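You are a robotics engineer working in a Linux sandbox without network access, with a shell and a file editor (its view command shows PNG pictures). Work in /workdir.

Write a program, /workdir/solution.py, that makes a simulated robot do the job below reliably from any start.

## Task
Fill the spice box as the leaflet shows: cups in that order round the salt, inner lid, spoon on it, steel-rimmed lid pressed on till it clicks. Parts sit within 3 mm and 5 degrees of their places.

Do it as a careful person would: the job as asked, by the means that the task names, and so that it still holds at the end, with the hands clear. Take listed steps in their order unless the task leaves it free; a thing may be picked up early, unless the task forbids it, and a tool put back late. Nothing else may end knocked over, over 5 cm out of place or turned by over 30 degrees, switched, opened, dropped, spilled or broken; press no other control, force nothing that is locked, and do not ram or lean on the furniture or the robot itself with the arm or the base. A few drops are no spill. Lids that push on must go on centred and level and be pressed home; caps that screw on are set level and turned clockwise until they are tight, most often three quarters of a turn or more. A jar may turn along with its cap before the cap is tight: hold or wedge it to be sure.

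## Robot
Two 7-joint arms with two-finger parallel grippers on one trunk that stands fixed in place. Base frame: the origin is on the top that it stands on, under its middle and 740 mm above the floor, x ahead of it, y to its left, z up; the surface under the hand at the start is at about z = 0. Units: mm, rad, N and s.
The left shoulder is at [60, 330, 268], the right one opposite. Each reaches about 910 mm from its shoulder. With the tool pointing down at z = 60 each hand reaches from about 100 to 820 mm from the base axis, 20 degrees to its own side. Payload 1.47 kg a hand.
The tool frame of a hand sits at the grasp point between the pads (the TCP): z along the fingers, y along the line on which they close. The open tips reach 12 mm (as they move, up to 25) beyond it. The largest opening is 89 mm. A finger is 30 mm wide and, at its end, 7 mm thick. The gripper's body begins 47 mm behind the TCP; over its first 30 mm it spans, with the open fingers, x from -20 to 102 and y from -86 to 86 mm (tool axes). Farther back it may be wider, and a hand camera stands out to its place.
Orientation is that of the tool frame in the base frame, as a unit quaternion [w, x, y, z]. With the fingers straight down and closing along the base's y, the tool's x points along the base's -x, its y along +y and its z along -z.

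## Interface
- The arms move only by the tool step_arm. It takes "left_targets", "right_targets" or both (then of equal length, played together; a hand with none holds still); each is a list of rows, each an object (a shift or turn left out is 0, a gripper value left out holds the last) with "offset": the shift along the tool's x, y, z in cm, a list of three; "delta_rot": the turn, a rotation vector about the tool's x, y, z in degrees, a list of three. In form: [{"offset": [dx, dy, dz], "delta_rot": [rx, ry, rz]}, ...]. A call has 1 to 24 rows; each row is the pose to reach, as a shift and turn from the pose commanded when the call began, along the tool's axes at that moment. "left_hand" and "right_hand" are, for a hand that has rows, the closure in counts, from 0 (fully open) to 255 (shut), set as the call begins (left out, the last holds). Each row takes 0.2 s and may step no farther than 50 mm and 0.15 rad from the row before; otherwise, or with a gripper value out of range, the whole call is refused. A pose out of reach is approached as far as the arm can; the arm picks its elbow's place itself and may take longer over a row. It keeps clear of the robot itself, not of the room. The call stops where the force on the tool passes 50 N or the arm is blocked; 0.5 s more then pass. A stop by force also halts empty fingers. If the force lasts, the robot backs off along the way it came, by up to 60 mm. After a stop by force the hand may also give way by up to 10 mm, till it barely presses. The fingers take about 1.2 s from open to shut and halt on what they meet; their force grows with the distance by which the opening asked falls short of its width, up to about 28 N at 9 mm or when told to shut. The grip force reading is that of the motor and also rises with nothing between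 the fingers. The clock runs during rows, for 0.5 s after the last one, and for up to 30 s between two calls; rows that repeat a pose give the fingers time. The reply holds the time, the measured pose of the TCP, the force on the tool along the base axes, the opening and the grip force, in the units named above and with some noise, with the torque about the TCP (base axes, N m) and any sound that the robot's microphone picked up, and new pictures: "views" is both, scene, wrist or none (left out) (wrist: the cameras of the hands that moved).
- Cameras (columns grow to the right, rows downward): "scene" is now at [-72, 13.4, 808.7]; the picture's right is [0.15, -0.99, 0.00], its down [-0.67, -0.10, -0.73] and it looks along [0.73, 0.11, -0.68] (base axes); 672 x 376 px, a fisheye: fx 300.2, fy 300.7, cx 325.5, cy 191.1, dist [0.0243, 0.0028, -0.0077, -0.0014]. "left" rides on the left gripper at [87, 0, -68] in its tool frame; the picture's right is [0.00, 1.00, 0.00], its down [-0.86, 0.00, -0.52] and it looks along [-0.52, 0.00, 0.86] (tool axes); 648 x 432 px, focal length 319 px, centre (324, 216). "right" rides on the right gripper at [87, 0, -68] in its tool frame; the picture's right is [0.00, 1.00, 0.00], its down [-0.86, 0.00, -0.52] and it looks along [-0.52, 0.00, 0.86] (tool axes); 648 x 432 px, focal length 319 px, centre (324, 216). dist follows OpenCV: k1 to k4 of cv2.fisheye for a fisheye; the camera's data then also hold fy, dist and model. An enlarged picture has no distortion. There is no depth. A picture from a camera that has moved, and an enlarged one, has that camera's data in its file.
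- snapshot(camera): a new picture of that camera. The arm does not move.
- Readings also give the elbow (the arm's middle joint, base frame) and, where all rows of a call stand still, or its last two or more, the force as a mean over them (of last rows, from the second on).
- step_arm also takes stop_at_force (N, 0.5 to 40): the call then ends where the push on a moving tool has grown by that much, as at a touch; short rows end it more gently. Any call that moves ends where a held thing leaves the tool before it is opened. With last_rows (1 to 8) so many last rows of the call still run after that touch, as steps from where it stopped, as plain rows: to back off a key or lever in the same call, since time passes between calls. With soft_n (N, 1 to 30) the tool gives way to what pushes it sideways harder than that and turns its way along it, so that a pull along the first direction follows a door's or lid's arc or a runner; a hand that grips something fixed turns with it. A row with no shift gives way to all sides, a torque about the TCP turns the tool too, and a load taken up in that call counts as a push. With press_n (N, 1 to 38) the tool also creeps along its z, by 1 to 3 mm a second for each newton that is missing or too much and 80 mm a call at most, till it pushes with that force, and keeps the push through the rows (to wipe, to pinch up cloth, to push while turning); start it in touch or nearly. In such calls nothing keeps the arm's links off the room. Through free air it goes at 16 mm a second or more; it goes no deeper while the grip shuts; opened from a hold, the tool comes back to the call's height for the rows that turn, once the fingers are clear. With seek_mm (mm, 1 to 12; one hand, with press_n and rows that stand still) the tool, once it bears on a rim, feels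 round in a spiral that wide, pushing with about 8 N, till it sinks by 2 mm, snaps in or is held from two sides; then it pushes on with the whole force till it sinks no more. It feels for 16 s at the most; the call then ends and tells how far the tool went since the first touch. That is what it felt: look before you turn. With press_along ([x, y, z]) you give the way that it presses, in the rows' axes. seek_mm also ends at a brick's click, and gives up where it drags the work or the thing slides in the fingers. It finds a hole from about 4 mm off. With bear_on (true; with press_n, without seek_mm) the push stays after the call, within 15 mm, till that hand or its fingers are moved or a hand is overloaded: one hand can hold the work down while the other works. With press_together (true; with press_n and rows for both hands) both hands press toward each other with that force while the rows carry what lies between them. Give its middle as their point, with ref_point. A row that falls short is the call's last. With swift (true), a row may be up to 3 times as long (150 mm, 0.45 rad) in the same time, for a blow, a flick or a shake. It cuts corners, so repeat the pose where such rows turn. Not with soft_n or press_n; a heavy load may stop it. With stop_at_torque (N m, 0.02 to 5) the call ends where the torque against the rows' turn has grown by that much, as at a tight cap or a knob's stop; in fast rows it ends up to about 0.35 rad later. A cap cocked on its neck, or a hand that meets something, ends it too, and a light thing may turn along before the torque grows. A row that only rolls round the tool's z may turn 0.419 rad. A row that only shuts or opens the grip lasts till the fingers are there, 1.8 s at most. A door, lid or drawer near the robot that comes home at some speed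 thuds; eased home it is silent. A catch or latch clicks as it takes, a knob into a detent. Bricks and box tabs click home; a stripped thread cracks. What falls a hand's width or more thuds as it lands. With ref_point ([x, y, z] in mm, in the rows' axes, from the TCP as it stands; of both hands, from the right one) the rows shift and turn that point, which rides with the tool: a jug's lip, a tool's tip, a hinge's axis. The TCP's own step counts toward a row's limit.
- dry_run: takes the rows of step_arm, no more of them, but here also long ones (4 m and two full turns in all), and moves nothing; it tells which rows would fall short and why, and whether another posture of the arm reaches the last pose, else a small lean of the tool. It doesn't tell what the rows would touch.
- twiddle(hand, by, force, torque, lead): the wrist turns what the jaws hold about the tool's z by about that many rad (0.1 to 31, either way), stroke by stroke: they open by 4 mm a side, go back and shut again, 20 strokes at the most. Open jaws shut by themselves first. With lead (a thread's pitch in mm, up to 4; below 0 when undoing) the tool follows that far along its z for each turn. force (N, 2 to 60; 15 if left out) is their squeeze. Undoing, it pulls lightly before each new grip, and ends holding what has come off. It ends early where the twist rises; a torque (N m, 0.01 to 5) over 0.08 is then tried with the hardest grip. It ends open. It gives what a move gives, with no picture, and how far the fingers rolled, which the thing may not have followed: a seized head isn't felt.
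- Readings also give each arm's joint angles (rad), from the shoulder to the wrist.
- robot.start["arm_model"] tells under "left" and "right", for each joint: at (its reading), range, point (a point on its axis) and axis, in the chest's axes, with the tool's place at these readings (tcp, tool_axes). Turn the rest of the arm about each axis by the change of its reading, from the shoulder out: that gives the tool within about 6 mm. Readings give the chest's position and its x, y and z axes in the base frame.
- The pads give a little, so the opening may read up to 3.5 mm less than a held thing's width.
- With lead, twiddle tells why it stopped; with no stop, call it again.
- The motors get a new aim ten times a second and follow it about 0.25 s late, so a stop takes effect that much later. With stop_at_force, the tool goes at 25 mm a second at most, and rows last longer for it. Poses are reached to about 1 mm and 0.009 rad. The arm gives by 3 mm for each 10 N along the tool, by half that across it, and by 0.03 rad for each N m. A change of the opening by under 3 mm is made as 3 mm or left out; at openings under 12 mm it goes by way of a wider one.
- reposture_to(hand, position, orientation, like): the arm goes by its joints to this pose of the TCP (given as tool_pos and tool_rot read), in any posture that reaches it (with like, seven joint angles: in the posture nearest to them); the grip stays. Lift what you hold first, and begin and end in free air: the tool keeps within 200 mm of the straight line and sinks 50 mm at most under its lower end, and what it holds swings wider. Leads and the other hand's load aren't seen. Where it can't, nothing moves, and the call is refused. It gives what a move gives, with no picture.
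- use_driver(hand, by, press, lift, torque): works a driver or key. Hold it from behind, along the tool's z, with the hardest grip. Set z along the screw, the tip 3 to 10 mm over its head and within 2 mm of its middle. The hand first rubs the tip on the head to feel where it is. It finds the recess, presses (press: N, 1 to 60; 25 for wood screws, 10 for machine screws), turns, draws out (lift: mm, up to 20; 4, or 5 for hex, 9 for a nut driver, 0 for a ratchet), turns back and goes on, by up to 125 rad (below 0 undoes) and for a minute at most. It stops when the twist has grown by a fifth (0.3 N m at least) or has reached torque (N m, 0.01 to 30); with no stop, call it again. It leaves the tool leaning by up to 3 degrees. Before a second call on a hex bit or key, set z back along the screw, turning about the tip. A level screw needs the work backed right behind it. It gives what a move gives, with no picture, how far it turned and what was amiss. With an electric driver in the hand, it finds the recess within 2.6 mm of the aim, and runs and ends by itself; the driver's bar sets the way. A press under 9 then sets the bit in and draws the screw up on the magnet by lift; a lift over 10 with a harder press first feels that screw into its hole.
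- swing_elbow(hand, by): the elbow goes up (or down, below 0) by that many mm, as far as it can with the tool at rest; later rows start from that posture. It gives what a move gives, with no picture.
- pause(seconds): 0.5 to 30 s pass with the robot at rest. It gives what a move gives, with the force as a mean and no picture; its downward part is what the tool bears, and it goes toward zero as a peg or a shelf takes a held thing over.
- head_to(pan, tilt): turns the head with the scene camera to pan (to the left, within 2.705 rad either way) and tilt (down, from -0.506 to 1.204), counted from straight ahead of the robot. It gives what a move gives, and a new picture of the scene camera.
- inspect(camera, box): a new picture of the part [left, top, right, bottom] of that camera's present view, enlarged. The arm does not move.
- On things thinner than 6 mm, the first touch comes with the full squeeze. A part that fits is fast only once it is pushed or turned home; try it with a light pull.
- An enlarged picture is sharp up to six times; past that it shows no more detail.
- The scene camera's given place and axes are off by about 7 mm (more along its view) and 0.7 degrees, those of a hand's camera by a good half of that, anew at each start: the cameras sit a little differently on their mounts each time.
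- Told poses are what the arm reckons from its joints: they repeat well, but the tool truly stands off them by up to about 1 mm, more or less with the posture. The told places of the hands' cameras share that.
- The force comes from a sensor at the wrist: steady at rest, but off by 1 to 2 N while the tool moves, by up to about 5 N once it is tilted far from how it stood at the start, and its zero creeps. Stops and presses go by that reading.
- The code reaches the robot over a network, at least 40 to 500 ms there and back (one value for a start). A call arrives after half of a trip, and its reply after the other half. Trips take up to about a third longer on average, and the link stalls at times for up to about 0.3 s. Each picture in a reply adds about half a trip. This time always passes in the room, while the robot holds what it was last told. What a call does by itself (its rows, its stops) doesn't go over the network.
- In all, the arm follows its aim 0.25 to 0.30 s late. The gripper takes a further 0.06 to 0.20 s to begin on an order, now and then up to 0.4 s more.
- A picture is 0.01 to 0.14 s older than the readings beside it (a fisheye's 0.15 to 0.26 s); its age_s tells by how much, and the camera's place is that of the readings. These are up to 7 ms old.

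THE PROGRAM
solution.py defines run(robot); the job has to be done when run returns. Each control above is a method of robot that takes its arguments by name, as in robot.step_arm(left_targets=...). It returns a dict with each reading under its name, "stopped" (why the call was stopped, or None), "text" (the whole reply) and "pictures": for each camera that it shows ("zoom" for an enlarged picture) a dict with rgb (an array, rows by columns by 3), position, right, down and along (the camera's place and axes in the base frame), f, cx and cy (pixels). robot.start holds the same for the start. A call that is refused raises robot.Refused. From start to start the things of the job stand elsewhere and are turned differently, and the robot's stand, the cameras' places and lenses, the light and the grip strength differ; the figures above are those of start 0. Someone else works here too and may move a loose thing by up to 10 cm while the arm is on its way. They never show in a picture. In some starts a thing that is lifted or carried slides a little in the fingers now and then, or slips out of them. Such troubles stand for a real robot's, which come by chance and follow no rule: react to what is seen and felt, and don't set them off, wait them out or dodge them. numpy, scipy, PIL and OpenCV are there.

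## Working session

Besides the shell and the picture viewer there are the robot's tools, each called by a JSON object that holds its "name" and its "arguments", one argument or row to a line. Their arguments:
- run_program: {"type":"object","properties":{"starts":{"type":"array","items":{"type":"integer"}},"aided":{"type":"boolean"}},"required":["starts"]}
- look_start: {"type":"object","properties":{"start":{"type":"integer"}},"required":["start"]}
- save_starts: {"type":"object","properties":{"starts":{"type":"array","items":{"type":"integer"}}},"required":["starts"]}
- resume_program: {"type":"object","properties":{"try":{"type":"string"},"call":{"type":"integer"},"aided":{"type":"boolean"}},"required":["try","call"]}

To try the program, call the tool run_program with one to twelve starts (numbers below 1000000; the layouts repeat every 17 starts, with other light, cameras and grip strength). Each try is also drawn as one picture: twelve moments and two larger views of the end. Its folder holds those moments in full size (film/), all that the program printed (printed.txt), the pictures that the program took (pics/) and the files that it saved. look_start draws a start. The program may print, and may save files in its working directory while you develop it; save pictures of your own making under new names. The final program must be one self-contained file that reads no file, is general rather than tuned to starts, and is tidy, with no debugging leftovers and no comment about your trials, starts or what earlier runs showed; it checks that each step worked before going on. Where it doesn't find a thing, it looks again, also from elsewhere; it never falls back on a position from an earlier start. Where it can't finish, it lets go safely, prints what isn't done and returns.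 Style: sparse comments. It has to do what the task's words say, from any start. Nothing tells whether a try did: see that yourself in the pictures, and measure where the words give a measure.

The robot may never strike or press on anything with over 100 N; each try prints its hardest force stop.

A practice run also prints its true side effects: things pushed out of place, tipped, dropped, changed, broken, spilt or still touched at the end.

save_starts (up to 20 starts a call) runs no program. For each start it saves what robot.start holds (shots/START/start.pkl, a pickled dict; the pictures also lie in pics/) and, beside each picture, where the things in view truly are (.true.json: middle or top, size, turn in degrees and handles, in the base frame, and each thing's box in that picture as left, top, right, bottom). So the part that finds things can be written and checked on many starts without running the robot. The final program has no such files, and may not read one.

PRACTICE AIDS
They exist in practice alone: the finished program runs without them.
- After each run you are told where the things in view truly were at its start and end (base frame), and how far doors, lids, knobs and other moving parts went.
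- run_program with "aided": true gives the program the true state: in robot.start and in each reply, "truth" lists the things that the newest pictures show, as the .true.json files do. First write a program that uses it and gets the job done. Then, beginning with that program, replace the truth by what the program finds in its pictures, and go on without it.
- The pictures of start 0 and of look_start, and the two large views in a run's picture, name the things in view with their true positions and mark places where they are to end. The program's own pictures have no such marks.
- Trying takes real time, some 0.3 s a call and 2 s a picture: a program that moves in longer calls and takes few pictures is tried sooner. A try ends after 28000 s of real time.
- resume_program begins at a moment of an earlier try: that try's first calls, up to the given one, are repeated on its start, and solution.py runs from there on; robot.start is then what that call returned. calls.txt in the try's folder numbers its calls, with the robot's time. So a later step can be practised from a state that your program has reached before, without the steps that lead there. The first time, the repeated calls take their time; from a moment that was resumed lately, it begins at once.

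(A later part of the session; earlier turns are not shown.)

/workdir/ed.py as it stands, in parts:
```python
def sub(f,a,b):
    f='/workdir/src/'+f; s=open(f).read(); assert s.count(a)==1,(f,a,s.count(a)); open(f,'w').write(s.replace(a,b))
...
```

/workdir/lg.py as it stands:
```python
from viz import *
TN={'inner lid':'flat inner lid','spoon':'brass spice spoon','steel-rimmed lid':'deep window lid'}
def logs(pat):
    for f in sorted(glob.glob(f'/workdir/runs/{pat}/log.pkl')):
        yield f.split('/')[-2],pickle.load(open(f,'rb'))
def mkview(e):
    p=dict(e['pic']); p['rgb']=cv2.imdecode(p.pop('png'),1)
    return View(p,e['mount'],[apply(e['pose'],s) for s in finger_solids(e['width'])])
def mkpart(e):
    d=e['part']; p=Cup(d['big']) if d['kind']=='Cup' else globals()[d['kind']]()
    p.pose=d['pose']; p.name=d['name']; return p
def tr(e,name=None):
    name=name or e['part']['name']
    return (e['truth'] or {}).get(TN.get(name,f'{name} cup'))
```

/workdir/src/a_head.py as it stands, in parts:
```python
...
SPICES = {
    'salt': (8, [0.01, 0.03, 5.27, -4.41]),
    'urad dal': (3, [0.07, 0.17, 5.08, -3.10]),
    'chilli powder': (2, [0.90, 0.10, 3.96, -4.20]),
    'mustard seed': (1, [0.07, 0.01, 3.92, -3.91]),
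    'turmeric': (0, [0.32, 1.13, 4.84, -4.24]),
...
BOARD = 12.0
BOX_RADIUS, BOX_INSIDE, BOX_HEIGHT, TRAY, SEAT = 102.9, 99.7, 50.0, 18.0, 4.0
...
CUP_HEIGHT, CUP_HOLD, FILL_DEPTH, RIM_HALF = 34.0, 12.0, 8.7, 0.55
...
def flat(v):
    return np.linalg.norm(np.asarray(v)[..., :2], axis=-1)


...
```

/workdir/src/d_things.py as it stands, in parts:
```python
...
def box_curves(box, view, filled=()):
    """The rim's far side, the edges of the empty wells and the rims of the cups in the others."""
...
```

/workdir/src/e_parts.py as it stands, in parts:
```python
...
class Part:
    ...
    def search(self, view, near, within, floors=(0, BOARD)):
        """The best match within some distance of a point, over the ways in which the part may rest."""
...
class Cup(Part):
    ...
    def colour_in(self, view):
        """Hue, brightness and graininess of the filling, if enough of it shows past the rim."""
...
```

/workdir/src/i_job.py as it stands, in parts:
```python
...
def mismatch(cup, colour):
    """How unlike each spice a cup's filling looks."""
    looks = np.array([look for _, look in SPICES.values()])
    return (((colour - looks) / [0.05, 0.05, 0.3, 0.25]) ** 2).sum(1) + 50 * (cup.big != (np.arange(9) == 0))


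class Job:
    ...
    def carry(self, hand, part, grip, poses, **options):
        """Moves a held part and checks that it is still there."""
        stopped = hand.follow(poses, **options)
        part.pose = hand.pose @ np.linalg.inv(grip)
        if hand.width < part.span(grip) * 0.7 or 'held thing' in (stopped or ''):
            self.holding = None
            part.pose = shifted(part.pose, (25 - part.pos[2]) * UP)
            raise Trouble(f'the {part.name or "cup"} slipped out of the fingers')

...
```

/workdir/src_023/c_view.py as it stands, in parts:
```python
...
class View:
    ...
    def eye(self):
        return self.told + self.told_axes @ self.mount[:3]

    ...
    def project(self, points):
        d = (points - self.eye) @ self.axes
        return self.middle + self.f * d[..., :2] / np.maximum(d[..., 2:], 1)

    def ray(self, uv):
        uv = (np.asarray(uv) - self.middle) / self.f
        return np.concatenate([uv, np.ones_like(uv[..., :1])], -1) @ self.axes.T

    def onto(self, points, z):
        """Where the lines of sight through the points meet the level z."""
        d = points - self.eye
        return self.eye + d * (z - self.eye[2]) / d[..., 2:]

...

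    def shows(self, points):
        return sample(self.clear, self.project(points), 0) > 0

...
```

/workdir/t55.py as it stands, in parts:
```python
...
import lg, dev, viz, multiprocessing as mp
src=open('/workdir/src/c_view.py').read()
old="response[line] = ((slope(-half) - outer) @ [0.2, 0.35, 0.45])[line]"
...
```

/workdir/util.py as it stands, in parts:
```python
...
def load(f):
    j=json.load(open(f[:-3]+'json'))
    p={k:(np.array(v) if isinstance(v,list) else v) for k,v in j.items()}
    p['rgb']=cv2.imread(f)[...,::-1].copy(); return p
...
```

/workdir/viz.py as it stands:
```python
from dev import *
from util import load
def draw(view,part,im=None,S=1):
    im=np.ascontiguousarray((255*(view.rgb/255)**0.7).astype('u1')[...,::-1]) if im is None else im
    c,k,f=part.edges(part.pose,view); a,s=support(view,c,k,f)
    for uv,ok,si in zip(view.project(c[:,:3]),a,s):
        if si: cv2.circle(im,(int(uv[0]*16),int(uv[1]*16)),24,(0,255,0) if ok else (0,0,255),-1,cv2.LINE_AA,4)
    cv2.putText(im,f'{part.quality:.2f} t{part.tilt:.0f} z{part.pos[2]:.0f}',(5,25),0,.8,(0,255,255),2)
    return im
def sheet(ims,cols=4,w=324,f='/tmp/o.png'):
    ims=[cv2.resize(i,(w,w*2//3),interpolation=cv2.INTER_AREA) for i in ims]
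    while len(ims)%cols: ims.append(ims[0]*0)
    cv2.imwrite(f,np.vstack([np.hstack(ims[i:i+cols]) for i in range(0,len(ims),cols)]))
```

View /workdir/runs/029_start210/film.png

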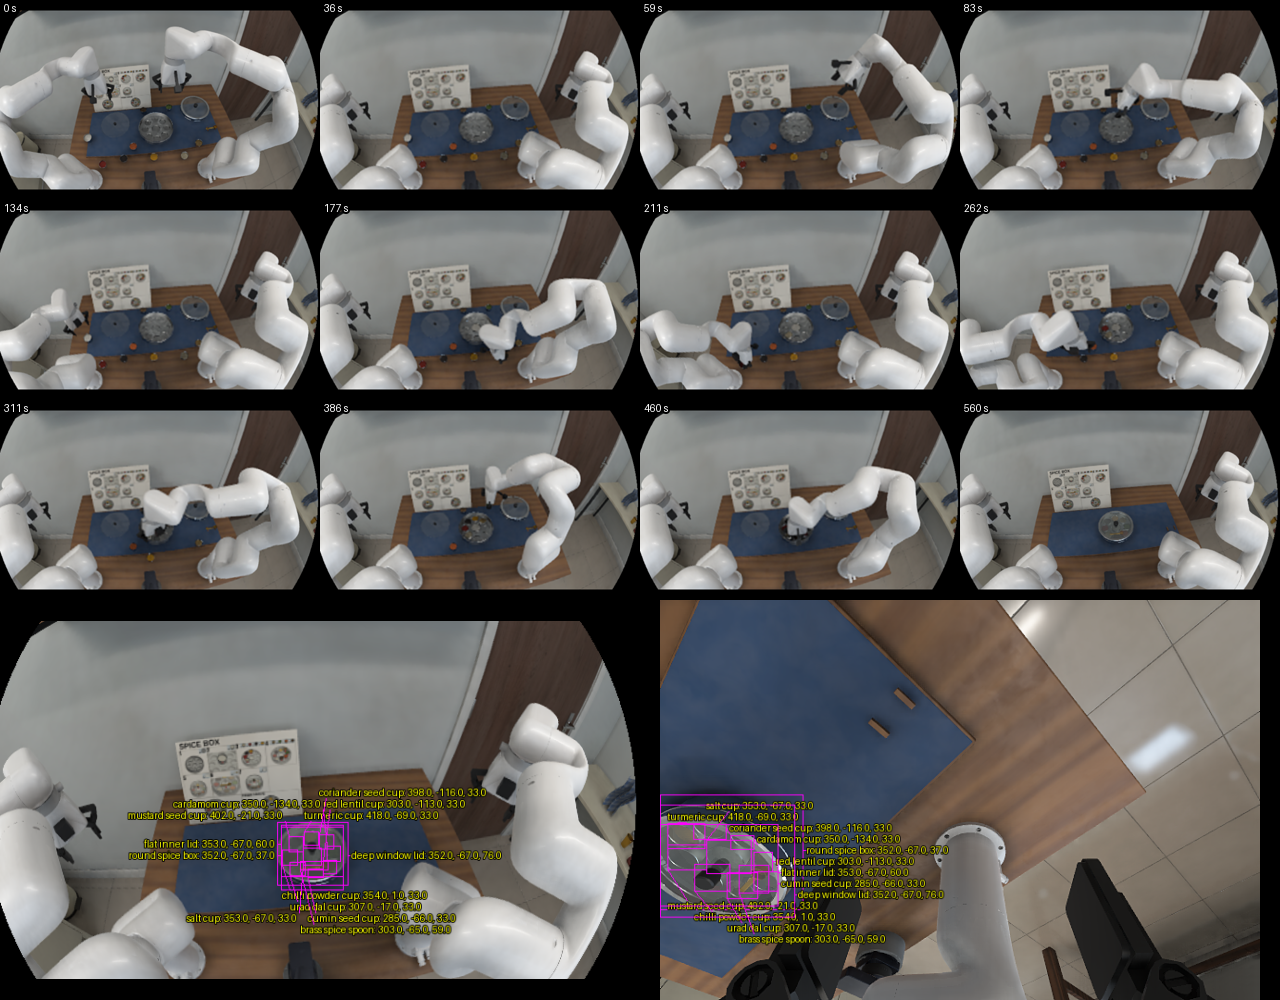

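```bash
cd /workdir && cat > t54.py <<'EOF'
from lg import *
ims=[]
for pat in ('029_start210','029_start212'):
  for n,L in logs(pat):
    es=[e for e in L if 'calibrate' in e['stack']]
    for e in es[:3]:
        v=mkview(e); ims.append((255*(v.rgb/255)**0.7).astype('u1')[...,::-1].copy())
sheet(ims,3,520)
EOF
python t54.py
```

```text
(no output)
```

View /tmp/o.png

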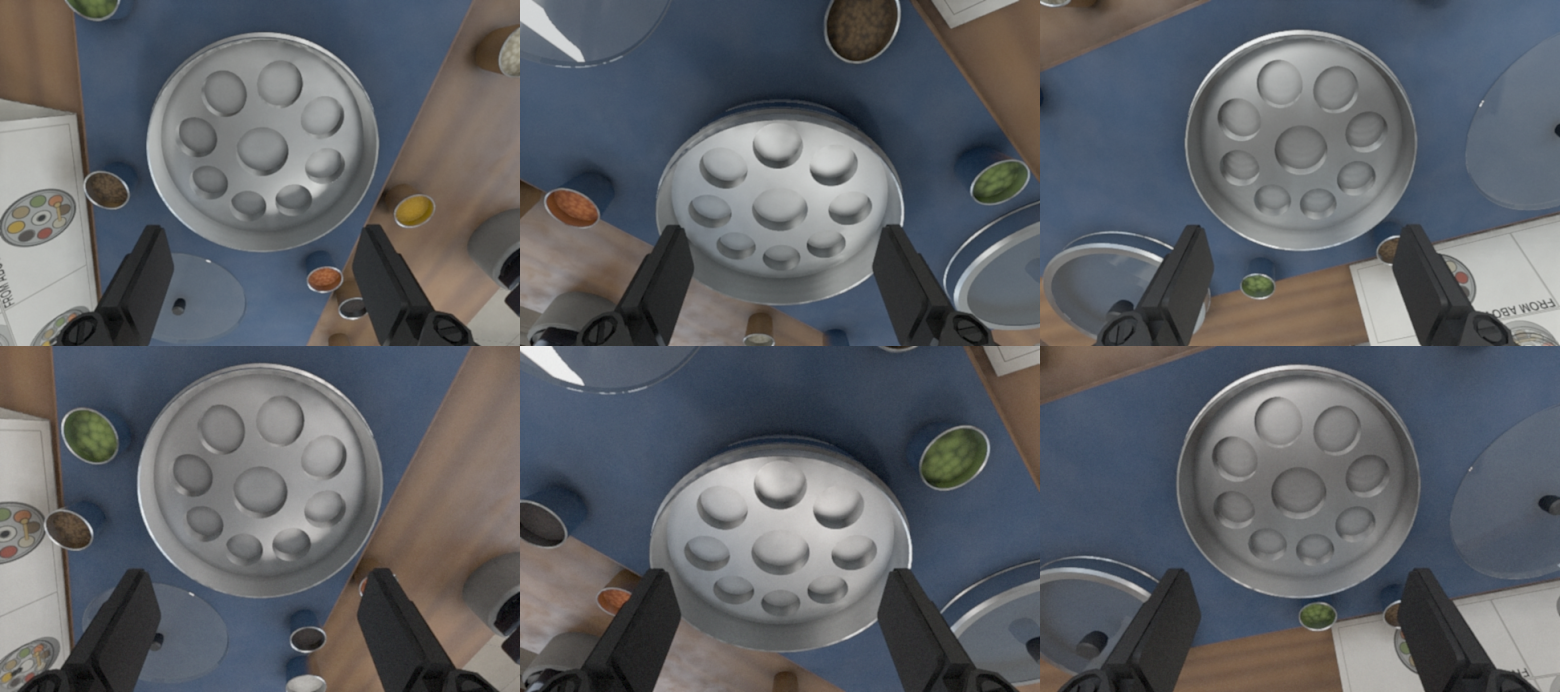

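```bash
cd /workdir && for s in 183 215 219; do grep -B6 -A10 "is not where" runs/029_start$s/printed.txt | cut -c1-170; echo ---; done; grep -c "swing not clear\|refused" runs/029*/printed.txt | tr '\n' ' '; grep -h "out of reach" runs/029*/printed.txt | wc -l
```

```text
   refused left [ 173. -121.  160.] [ 1.3  0.1  0.   2.2 -0.   0.9 -0.5] it found no way there; nothing moved
   refused left [ 173. -121.  160.] [ 1.3  0.1  0.   2.2 -0.   0.9 -0.5] it found no way there; nothing moved
 plan coriander seed True left 1.8 side -30 lean 0 [ 1.3  0.1  0.   2.2 -0.   0.9  0.8]
   see coriander seed [ 168.5 -119.1   17.3] 0.1 0.9
      colour [ 0.3   0.47  4.46 -2.78] 8 [ 8. 21.]
   near [ 168.5 -119.    17.3] 0.2 0.0
Trying again: the coriander seed is not where it was
   see coriander seed [ 188.6 -124.3   38.8] 101.4 0.33
   see coriander seed [131.5 -29.6  19.6] 0.1 0.86
      colour [ 0.31  0.48  4.51 -2.77] 10 [10. 24.]
 plan coriander seed True right 1.3 side 0 lean 0 [ 1.3 -0.5 -0.   2.7  0.   0.9  1.3]
   see coriander seed [129.1 -27.9  16.6] 0.8 0.92
      colour [ 0.15  0.37  4.4  -2.77] 1 [1. 9.]
   near [129.6 -27.7  18. ] 0.8 0.9
   grip 43.1 [-0.3 -0.2 -0.3]
   in hand [-0.1  0.2  0.1] 0.3 0.8
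   box 0.79 [339.27 -50.41  12.52  -0.17]
---
   confirm [ 0.7 -2.5  2.6] 2.1 0.75
DONE salt 194.9
 plan urad dal True right 1.4 side 0 lean 0 [-1.  -0.6 -0.   2.8 -0.   1.  -1. ]
   see urad dal [ 213.3 -565.7   28.3] 0.1 0.93
      colour [ 0.06  0.16  4.7  -3.07] 2 [ 2. 18.]
   near [ 213.2 -565.7   28.2] 0.1 0.21
Trying again: the urad dal is not where it was
   see urad dal [ 235.1 -558.4   28.4] 88.1 0.64
   see urad dal [ 254.1 -526.    28.7] 0.0 0.91
      colour [ 0.03  0.13  4.43 -3.04] 6 [ 6. 22.]
 plan urad dal True right 1.5 side -15 lean 0 [-0.8 -0.6 -0.   2.8  0.   1.  -0.5]
   see urad dal [ 253.9 -526.2   28.8] 0.1 0.88
      colour [ 0.06  0.16  4.83 -3.08] 1 [ 1. 21.]
   near [ 254.1 -526.5   29.2] 0.1 0.87
   grip 43.5 [-0.7 -0.2  0.2]
   in hand [-0.9 -0.4  0.7] 1.6 0.88
   box 0.8 [ 340.68 -149.93   12.04   -0.14]
---
   confirm [ 0.4 -0.4 -0.6] 0.3 0.85
DONE coriander seed 426.4
 plan cardamom True right 1.3 side 255 lean 1 [ 0.6 -0.4  0.   2.6 -0.   0.9  2.5]
   see cardamom [ 331.1 -142.6   30.1] 0.1 0.88
      colour [-0.2   0.54  4.59 -2.91] 3 [ 3. 70.]
   near [ 331.1 -142.7   30.4] 0.1 0.04
Trying again: the cardamom is not where it was
   see cardamom [ 334.8 -114.1   20.2] 84.6 0.14
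   see cardamom [305.4 -91.7  31. ] 0.1 0.88
      colour [-0.19  0.53  4.69 -2.97] 3 [ 3. 68.]
 plan cardamom True right 1.2 side 270 lean 0 [ 0.8 -0.3 -0.   2.6  0.   0.9  2.3]
   see cardamom [305.3 -90.4  29.8] 1.4 0.93
      colour [-0.2   0.52  4.63 -2.99] 4 [ 4. 69.]
   near [305.2 -90.5  29.9] 1.4 0.92
   grip 42.8 [ 0.  -0.3 -0.3]
   in hand [-0.3  0.4  1.4] 0.7 0.82
   box 0.7 [339.65  49.05  12.16  -0.17]
---
runs/029_start183/printed.txt:7 runs/029_start205/printed.txt:0 runs/029_start206/printed.txt:0 runs/029_start207/printed.txt:0 runs/029_start208/printed.txt:0 runs/029_start209/printed.txt:3 runs/029_start210/printed.txt:0 runs/029_start212/printed.txt:0 runs/029_start214/printed.txt:0 runs/029_start215/printed.txt:0 runs/029_start217/printed.txt:0 runs/029_start219/printed.txt:0 3
```

```bash
cd /workdir && for f in runs/02[189]*/printed.txt; do awk -v f=$f '/near/{n=$0} /slipped out/{s=$0; want=1; next} want&&/see /{l=$0} want&&/plan|DONE|Stopped/{print f, s, "|", n, "|", l; want=0}' $f; done | sed 's/runs\///; s/\/printed.txt Trying again: the//; s/slipped out of the fingers//' | cut -c1-170
```

```text
021_start142 turmeric  |    near [135.8  90.2  18. ] 179.5 0.65 |    see turmeric [499.3  -0.2  31. ] 0.1 0.91
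021_start143 cardamom  |    near [ 460.5 -313.8   30. ] 0.2 0.86 |    see cardamom [ 462.  -313.5   29.9] 0.1 0.88
021_start147 urad dal  |    near [ 213.6 -563.9   29.7] 0.1 0.81 |    see urad dal [ 223.6 -514.5   27. ] 0.0 0.9
028_start203 cup  |    near [162.  376.3  21. ] 83.3 0.91 |    see None [260.7 412.2  16.3] 178.9 0.92
028_start203 coriander seed  |    near [ 213.3 -300.2   29.4] 0.1 0.87 |    see coriander seed [ 237.5 -289.7   28.3] 0.0 0.98
028_start211 chilli powder  |    near [204.6 167.4  28.7] 1.7 0.89 |    see chilli powder [ 293.5 -157.2   49.6] 178.9 0.81
028_start211 inner lid  |    near [420.9  95.3  12.5] 0.2 0.89 |    see inner lid [ 339.4 -131.   101.1] 32.7 0.34
028_start217 salt  |    near [221.6 371.7  28.1] 1.0 0.86 |    see salt [234.  388.1  26.8] 31.0 0.87
028_start220 cup  |    near [ 222.  -519.7   20.2] 81.3 0.84 |    see None [ 222.3 -584.1   18. ] 0.0 0.86
028_start228 spoon  |    near [ 307.1 -528.7   22.1] 1.1 0.98 |    see spoon [ 299.  -149.3   52.2] 0.3 1.0
028_start254 cumin seed  |    near [499.8  -1.4  30.7] 0.2 0.84 |    see cumin seed [497.1  25.2  34.7] 87.0 0.86
029_start206 red lentil  |    near [272.9 277.1  29.6] 0.3 0.92 |    see red lentil [301.2 304.6  33.2] 82.3 0.92
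029_start209 cumin seed  |    near [497.2 -85.1  30.4] 0.1 0.86 |    see cumin seed [ 388.  -198.6   32.4] 3.3 0.8
029_start210 turmeric  |    near [171.2 -32.2  16.5] 0.2 0.9 |    see turmeric [169.5 -12.5  16.7] 0.1 0.94
029_start212 salt  |    near [205.5 205.5  28.9] 1.0 0.87 |    see salt [206.9 203.1  28.8] 1.2 0.84
029_start215 salt  |    near [246.1 253.1  29.2] 1.2 0.82 |    see salt [264.  252.8  29.6] 0.9 0.86
```

```bash
cd /workdir && grep -B4 -A22 "slipped out" runs/029_start209/printed.txt | cut -c1-150; echo ----; grep -B3 -A26 "chilli powder slipped out" runs/028_start211/printed.txt | cut -c1-150; sed -n 283,296p src/i_job.py; grep -n "def gap_below" -A14 src/i_job.py; cat t36.py
```

```text
      colour [ 0.25  0.3   4.01 -3.13] 1 [ 1. 12.]
   near [497.2 -85.1  30.4] 0.1 0.86
   grip 43.6 [ 0.1  0.1 -0.2]
   STOP stopped in row 6 (left hand): the held thing left the tool; the commanded pose is now the measured one
Trying again: the cumin seed slipped out of the fingers
   see cumin seed [384.4 -99.3  42.6] 22.6 0.76
      colour [ 0.1   0.05  3.67 -3.95] 41 [ 2. 40.]
   see cumin seed [499.1 -78.7  34.1] 82.3 0.84
   see cumin seed [ 387.4 -197.9   33.1] 0.0 0.77
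      colour [ 0.2   0.42  4.48 -2.73] 12 [ 1. 12.]
   see cumin seed [ 388.  -198.6   32.4] 3.3 0.8
      colour [ 0.2   0.42  4.5  -2.71] 13 [ 0. 13.]
 plan cumin seed False left 9.9 side 51 lean 4 [ 0.7  0.5 -0.   1.6  0.1  1.1  1.6]
   see cumin seed [500.8 -77.2  33.2] 83.2 0.92
   near [500.8 -77.3  33.1] 83.0 0.92
   grip 42.8 [-0.2  0.6 -0.3]
   aside [ 0.5 -0.   9.5]
   see cumin seed [ 312.9 -344.6   28. ] 0.0 0.99
      colour [ 0.24  0.29  4.16 -3.22] 0 [ 0. 12.]
 plan cumin seed True right 2.0 side 135 lean 0 [-0.1 -0.7 -0.   2.9 -0.   1.  -2.4]
   see cumin seed [ 313.4 -345.7   28.8] 0.1 0.88
      colour [ 0.25  0.28  3.98 -3.27] 1 [ 1. 16.]
   near [ 312.9 -345.5   29.8] 0.2 0.79
   grip 42.4 [-0.4 -0.3 -0.2]
   in hand [-1.1 -0.8  1.5] 0.4 0.7
   box 0.56 [ 339.92 -149.85   11.53    0.03]
   down -0.1 12.0 False [ 0.6 -0.3] [0.2, 0.0, 0.0]
----
   near [204.6 167.4  28.7] 1.7 0.89
   grip 42.4 [-0.2  0.3 -0. ]
   STOP stopped in row 9 (left hand): the held thing left the tool; the commanded pose is now the measured one
Trying again: the chilli powder slipped out of the fingers
   see chilli powder [301.2 -27.5  20.2] 76.1 0.21
   see chilli powder [291.9 -97.   39.1] 0.0 0.74
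      colour [ 0.05  0.17  5.03 -3.09] 326 [ 0. 24.]
   see chilli powder [227.   67.8  23. ] 82.7 0.8
   see chilli powder [179.9 -70.   22.2] 21.8 0.95
   see chilli powder [ 293.5 -157.2   49.6] 178.9 0.81
 plan chilli powder False left 17.1 side 225 lean 25 [ 1.3  0.5  0.   1.5 -0.4  1.3 -0.8]
   see chilli powder [ 306.4 -175.4   61.1] 1.1 0.71
   see chilli powder [ 291.2 -103.3   34.2] 0.2 0.83
   see chilli powder [ 306.4 -175.4   61.1] 1.1 0.71
   see chilli powder [320.6 -51.8  41.9] 138.7 0.49
   see chilli powder [ 408.5 -194.6   52.6] 110.2 0.47
   see chilli powder [ 359.4 -157.2   78.6] 151.9 0.54
   see chilli powder [ 446.2 -125.4   50.6] 3.2 0.54
   see chilli powder [179.  -71.1  23. ] 21.7 0.94
 plan chilli powder True right 1.4 side 75 lean 1 [ 0.6 -0.6  0.   2.7 -0.   1.  -0.7]
   see chilli powder [ 298.5 -184.4   54.4] 143.2 0.48
   see chilli powder [ 337.5 -134.5   80.1] 1.4 0.84
      colour [-0.01  0.04  4.84 -4.25] 341 [14. 31.]
   see chilli powder [300.1 -98.1  75.2] 177.0 0.92
 plan chilli powder False right 9.2 side -60 lean 25 [ 0.6 -0.3 -0.2  2.5  0.4  1.1  1.2]
   see chilli powder [ 302.  -116.5   75.6] 30.5 0.52
   see chilli powder [ 344.  -113.    62.6] 146.1 0.45
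   see chilli powder [ 309.  -142.2   75.7] 117.6 0.55
   see chilli powder [ 352.1 -170.8   69.5] 2.6 0.72
      colour [-0.01  0.03  4.99 -4.33] 347 [18. 35.]
        return frame(box[:3] + (level if isinstance(part, InnerLid) else LID_SEAT) * UP)

    def is_home(self, part):
        if part.name is None or isinstance(part, OuterLid) and not self.clicked:
            return False
        off = np.linalg.inv(self.home(part)) @ part.pose
        askew = isinstance(part, Spoon) and abs(bearing(off[:3, 0])) > 3.5
        return flat(off[:3, 3]) < part.slack and abs(off[2, 3]) < 4.5 and part.tilt < 6 and not askew

    def gap_below(self, part, setting):
        """How far above its seat a part has to be let go for the fingertips to stay clear of what is there."""
        if isinstance(part, Lid):
            return 0.0
        if isinstance(part, Spoon):
292:    def gap_below(self, part, setting):
293-        """How far above its seat a part has to be let go for the fingertips to stay clear of what is there."""
294-        if isinstance(part, Lid):
295-            return 0.0
296-        if isinstance(part, Spoon):
297-            floor = SEAT + CUP_HEIGHT + LID_SHEET
298-        else:
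299-            well = SPICES[part.name][0]
300-            crowded = well < 8 and any((well + step) % 8 in self.filled for step in (1, -1))
301-            floor = SEAT + CUP_HEIGHT if crowded else TRAY
302-        return max(0.0, self.room.box[2] + floor + 0.5 - apply(setting, tool_outline(part.width))[:, 2].min())
303-
304-    def settings_at_home(self, part, grip):
305-        place = self.home(part)
306-        tool, out = place @ grip, bearing(place[:3, 3] - self.room.box[:3])
from t10 import *
from multiprocessing import Pool
cv2.setNumThreads(1)
def one(seed):
    rng=np.random.default_rng(seed); s=int(rng.integers(17)); j=setup(s); P={p.name:p for p in j.room.parts}
    k=int(rng.integers(9)); names=j.steps()
    if any(n not in P for n in names[:9]): return None
    for m in names[:k]: P[m].pose=j.home(P[m]); j.placed.append(P[m])
    p=P[names[k]]; by=j.room.box[1]
    for _ in range(50):
        at=p.pos+rng.uniform(0,.6)*(j.room.box[:3]-p.pos)+rng.normal(0,45,3)
        floor=12 if 200<at[0]<540 and abs(at[1]-by)<430 else 0
        kind=rng.choice([84,84,180,0]); rot=turn(kind*heading(rng.uniform(0,360)))
        pose=frame(np.r_[at[:2],floor-(p.outline()@rot[2]).min()],rot)
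        pts=apply(pose,p.outline()); pts[:,2]=25
        if j.room.gap(pts,p,-99)>0 and flat(at-j.room.box[:3])>125 and at[0]>50: break
    p.pose=pose; t=time.time(); plans=j.plans(p,None); nh=sum(len(o) for _,o in holds(j.room,j.hands,p))
    chain=[]; pl=plans; pose0=p.pose
    while pl and len(chain)<6:
        final,m=pl[0]; g=np.linalg.inv(p.pose)@m.grasp
        chain.append(('F' if final else 'A%d'%round(between(m.place[:3,2],UP)))+('e' if abs(g[2,1])>.7 else '')+m.hand.name[0]+'/%d'%m.cost)
        if final: break
        ti=between(m.place[:3,2],UP); ti=0 if ti<40 else 84 if ti<130 else 180
        rot=turn(ti*heading(bearing(m.place[:3,2])+90)); p.pose=frame(np.r_[m.place[:2,3],12-(p.outline()@rot[2]).min()],rot); p.detours+=1; pl=j.plans(p,None)
    p.pose=pose0; plans=plans if chain and chain[-1][0]=='F' else []
    near=sorted([(flat(p.pos-q[:3])-q[2],n) for n,q in zip(['armL','armR','mast'],np.array(j.room.fixed))]+[(flat(p.pos-j.room.box[:3])-106,'box')]+[(flat(p.pos-np.array(o.posts()[0][:3]))-o.posts()[0][2],o.name[:5]) for o in j.room.parts if o is not p]+[(j.room.leaflet_gap(p.pos[None])[0],'leaf')])[:2]
    return seed,s,p.name[:5],p.pos[:2].round(0),int(kind),round(float(bearing(rot[:,2]))),nh,len(plans),chain,[(round(d),n) for d,n in near],round(time.time()-t,1)
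if __name__=='__main__':
    with Pool(2) as Pl: R=[r for r in Pl.map(one,range(int(sys.argv[1]))) if r]
    for r in R:
        if not r[7] or len(r[8])>2+(r[4]==180): print(*r)
    for kind in (0,84,180): print(kind,sum(r[4]==kind for r in R),'none',sum(r[4]==kind and not r[7] for r in R),'t',np.mean([r[-1] for r in R if r[4]==kind]))
```

```bash
cd /workdir && sed -n '/chilli powder slipped out/,/DONE chilli/p' runs/028_start211/printed.txt | cut -c1-130 | sed -n '28,90p'; cat > t58.py <<'EOF'
from lg import *
ims=[]
for n,L in logs('028_start211'):
    es=[e for e in L if e['part'] and e['part']['name']=='chilli powder' and e['stack'][:2]==['zoom','sighting']]
    for i,e in enumerate(es):
        t=tr(e); print(i,e['t'],t and (t['centre'],t['tilt']),e['pic']['position'],e['placed'])
    for e in es[1:17]:
        v=mkview(e); ims.append((255*(v.rgb/255)**0.7).astype('u1')[...,::-1].copy())
sheet(ims,4,380)
EOF
python t58.py | head -24
```

```text
   see chilli powder [ 387.9 -124.9   43. ] 179.2 0.79
   see chilli powder [181.6 -71.6  22.9] 21.9 0.93
   see chilli powder [ 397.9 -142.9   72.9] 147.1 0.46
   see chilli powder [ 295.  -102.4   55.8] 19.9 0.93
      colour [ 0.05  0.17  4.68 -3.05] 317 [ 2. 19.]
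   see chilli powder [ 294.9 -102.1   54.9] 18.7 0.94
      colour [ 0.05  0.17  4.62 -3.03] 318 [ 3. 19.]
   see chilli powder [ 281.7 -141.6   76.8] 141.1 0.69
   see chilli powder [ 343.8 -142.8   68. ] 117.6 0.62
   see chilli powder [ 292.2 -176.1   67.4] 58.1 0.55
   see chilli powder [231.4  65.2  34.1] 82.4 0.82
   see chilli powder [501.2 -99.3  30.2] 0.1 0.84
      colour [ 0.23  0.29  4.15 -3.15] 215 [ 0. 10.]
 plan chilli powder False right 7.0 side 142 lean 10 [ 1.2  0.   0.1  2.2 -0.2  1.  -1.1]
   see chilli powder [230.2  65.5  32.4] 83.0 0.9
   near [230.1  65.5  32.5] 82.7 0.89
   grip 43.2 [ 0.  -0.6 -0.3]
   aside [-0.3  0.6  0.1]
   see chilli powder [253.8 100.3  27.8] 0.0 0.93
      colour [ 0.91  0.13  3.84 -4.28] 1 [  1. 116.]
 plan chilli powder True left 1.3 side 90 lean 0 [ 0.9 -0.5  0.   2.7 -0.   0.9  2.4]
   see chilli powder [253.2 101.2  29.8] 0.1 0.86
      colour [ 0.9   0.12  4.05 -4.27] 0 [  0. 111.]
   near [253.1 101.2  29.9] 0.2 0.86
   grip 43.2 [-0.3 -0.7 -0.2]
   in hand [-0.7  0.3  0.9] 0.3 0.96
   box 0.82 [ 340.1  -150.47   12.09   -0.14]
   down -1.1 12.5 False [-0.3  0.5] [0.2, 0.4, -0.5]
   confirm [ 0.2  0.2 -0.8] 0.2 0.86
DONE chilli powder 444.6
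0 189.8 ([204.0, 167.0, 29.0], 0) [202.6 216.  244.8] ['salt', 'urad dal']
1 207.9 ([229.0, 65.0, 32.0], 84) [296.9  53.9 260. ] ['salt', 'urad dal']
2 207.9 ([229.0, 65.0, 32.0], 84) [296.9  53.8 260. ] ['salt', 'urad dal']
3 207.9 ([229.0, 65.0, 32.0], 84) [296.9  53.8 260. ] ['salt', 'urad dal']
4 207.9 ([229.0, 65.0, 32.0], 84) [296.9  53.8 260. ] ['salt', 'urad dal']
5 207.9 ([229.0, 65.0, 32.0], 84) [296.9  53.8 260. ] ['salt', 'urad dal']
6 226.4 ([229.0, 65.0, 32.0], 84) [ 180.6 -266.3  184.6] ['salt', 'urad dal']
7 226.4 ([229.0, 65.0, 32.0], 84) [ 180.6 -266.3  184.6] ['salt', 'urad dal']
8 226.4 ([229.0, 65.0, 32.0], 84) [ 180.6 -266.3  184.6] ['salt', 'urad dal']
9 226.4 ([229.0, 65.0, 32.0], 84) [ 180.6 -266.3  184.6] ['salt', 'urad dal']
10 226.4 ([229.0, 65.0, 32.0], 84) [ 180.6 -266.3  184.6] ['salt', 'urad dal']
11 226.4 ([229.0, 65.0, 32.0], 84) [ 180.6 -266.3  184.6] ['salt', 'urad dal']
12 226.4 ([229.0, 65.0, 32.0], 84) [ 180.6 -266.3  184.6] ['salt', 'urad dal']
13 226.4 ([229.0, 65.0, 32.0], 84) [ 180.6 -266.3  184.6] ['salt', 'urad dal']
14 273.1 ([229.0, 65.0, 32.0], 84) [326.4 -90.5 247.4] ['salt', 'urad dal']
15 273.1 ([229.0, 65.0, 32.0], 84) [326.4 -90.5 247.4] ['salt', 'urad dal']
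16 273.1 ([229.0, 65.0, 32.0], 84) [326.4 -90.5 247.4] ['salt', 'urad dal']
17 295.2 ([229.0, 65.0, 32.0], 84) [ 383.6 -228.5  208.5] ['salt', 'urad dal']
18 295.2 ([229.0, 65.0, 32.0], 84) [ 383.6 -228.5  208.4] ['salt', 'urad dal']
19 295.2 ([229.0, 65.0, 32.0], 84) [ 383.6 -228.5  208.4] ['salt', 'urad dal']
20 295.2 ([229.0, 65.0, 32.0], 84) [ 383.6 -228.5  208.4] ['salt', 'urad dal']
21 295.2 ([229.0, 65.0, 32.0], 84) [ 383.6 -228.5  208.4] ['salt', 'urad dal']
22 295.2 ([229.0, 65.0, 32.0], 84) [ 383.6 -228.5  208.4] ['salt', 'urad dal']
23 295.2 ([229.0, 65.0, 32.0], 84) [ 383.6 -228.5  208.4] ['salt', 'urad dal']
```

View /tmp/o.png

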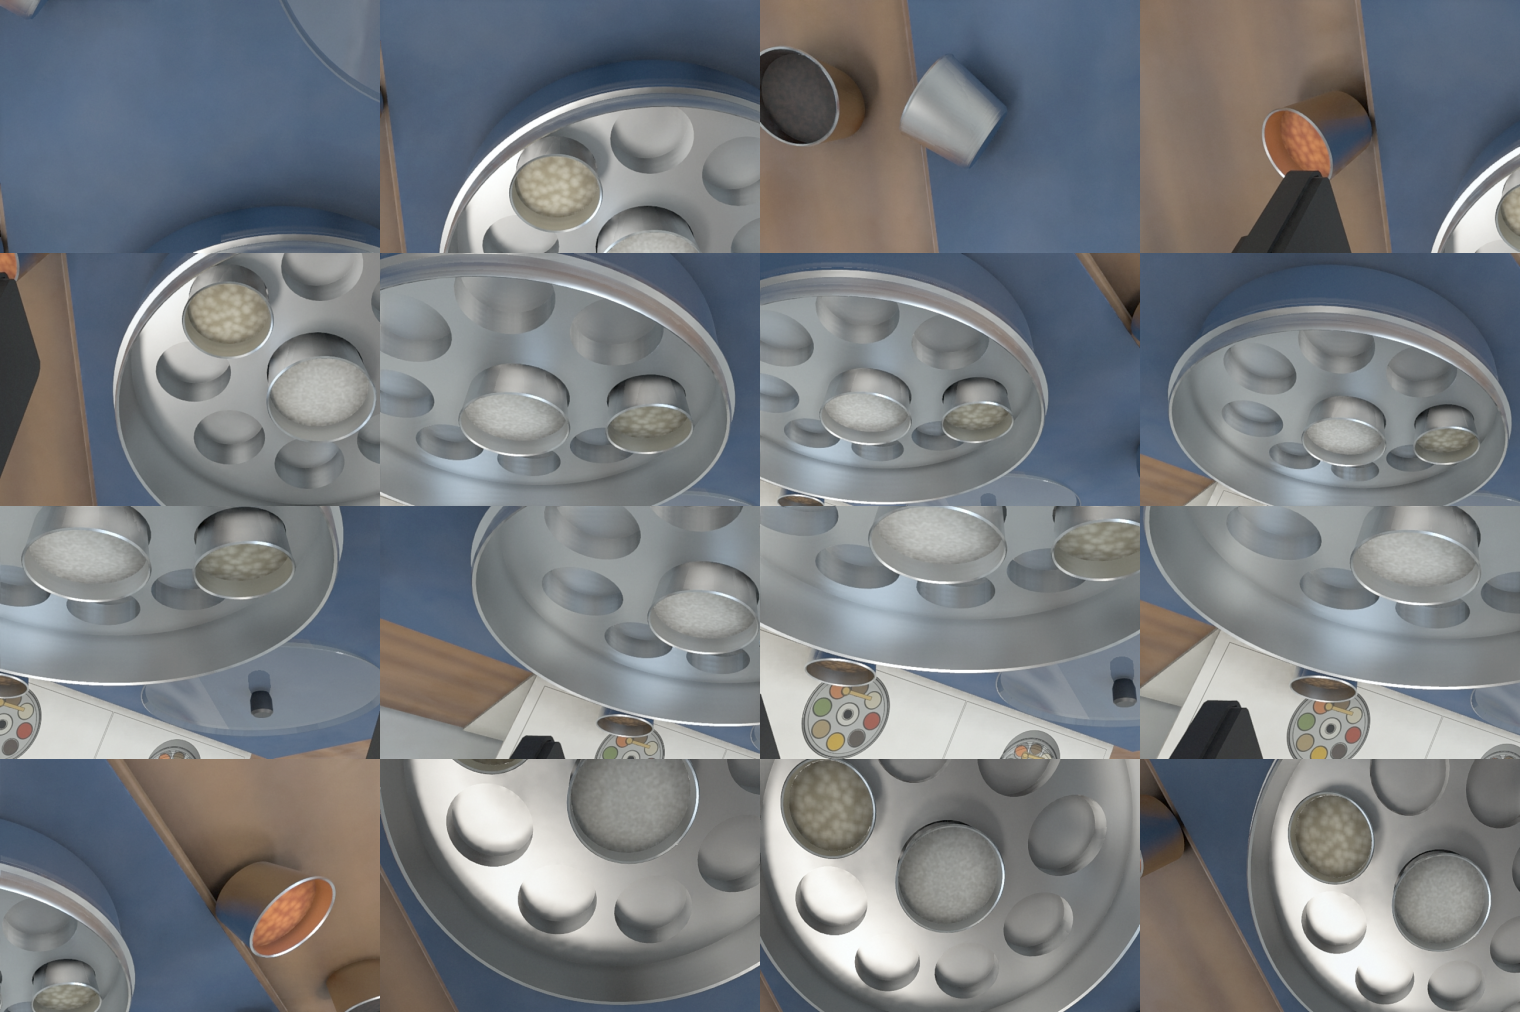

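```bash
cd /workdir && cat > t59.py <<'EOF'
import os; os.environ['OMP_NUM_THREADS']='1'
from lg import *
import multiprocessing as mp
cv2.setNumThreads(1)
def collect(f):
    out=[]
    for e in pickle.load(open(f,'rb')):
        if e['stack'][:2]==['zoom','sighting'] and e['part']['kind']=='Cup' and e['box'] is not None and e['part']['name']:
            v=mkview(e); mid=v.eye+v.ray(v.size/2)*(37-v.eye[2])/v.ray(v.size/2)[2]
            if flat(mid-e['box'][:3])<125: out.append((f.split('/')[-2],e,mid))
    return out
S=sum(map(collect,sorted(glob.glob('runs/02[0-9]*/log.pkl'))),[])
pickle.dump(S,open('inbox.pkl','wb')); print(len(S))
EOF
python t59.py
```

```text
483
```

```bash
cd /workdir && cat > e4.py <<'EOF'
from ed import *
sub('c_view.py','''    def shows(self''','''    def hide_along(self, curve, width):
        ends = self.project(curve[:, None, :3] + [[2.7], [-2.7]] * curve[:, None, 3:])
        for pair, scale in zip(ends.astype(np.int32), self.scale(curve[:, :3])):
            cv2.polylines(self.clear, [pair], False, 0, int(np.clip(width * scale, 1, 60)))

    def shows(self''')
EOF
python e4.py; cat > t60.py <<'EOF'
import os; os.environ['OMP_NUM_THREADS']='1'
from lg import *
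import multiprocessing as mp
cv2.setNumThreads(1)
S=pickle.load(open('inbox.pkl','rb'))
def one(i):
    n,e,mid=S[i]; t=tr(e); box=e['box']; row=[]
    for width in WS:
        v=mkview(e); p=mkpart(e); p.boxed=flat(mid-box[:3])<BOX_RADIUS
        floors=box[2]+np.array([SEAT,TRAY,SEAT+CUP_HEIGHT]) if p.boxed else (0,BOARD)
        filled=[SPICES[m][0] for m in e['placed'] if m in SPICES and m!=p.name]
        if width:
            c,_,f=box_curves(box,v,filled); v.hide_along(c[144:][f[144:]],width)
        g=p.search(v,mid,30,floors); col=g.colour_in(v)
        rej=None
        if col is not None:
            costs=dict(zip(SPICES,mismatch(g,col))); rej=not costs[p.name]<min(*costs.values(),45)+2
        row.append((g.quality,g.pos,g.tilt,rej))
    return i,n,p.name,t and (np.array(t['centre']),t['tilt']),t and flat(v.onto(np.array(t['centre']),37)-mid),row
WS=eval(sys.argv[1])
if __name__=='__main__':
    with mp.Pool(2) as P: R=P.map(one,range(0,len(S),int(sys.argv[2])),2)
    pickle.dump(R,open(sys.argv[3],'wb'))
EOF
(time python t60.py "(0,3.5)" 2 r60.pkl) 2>&1 | tail -4
```

```text
Still running in the background as job /tmp/bash_jobs.1000/6791005e2724 (pid 10751).
```

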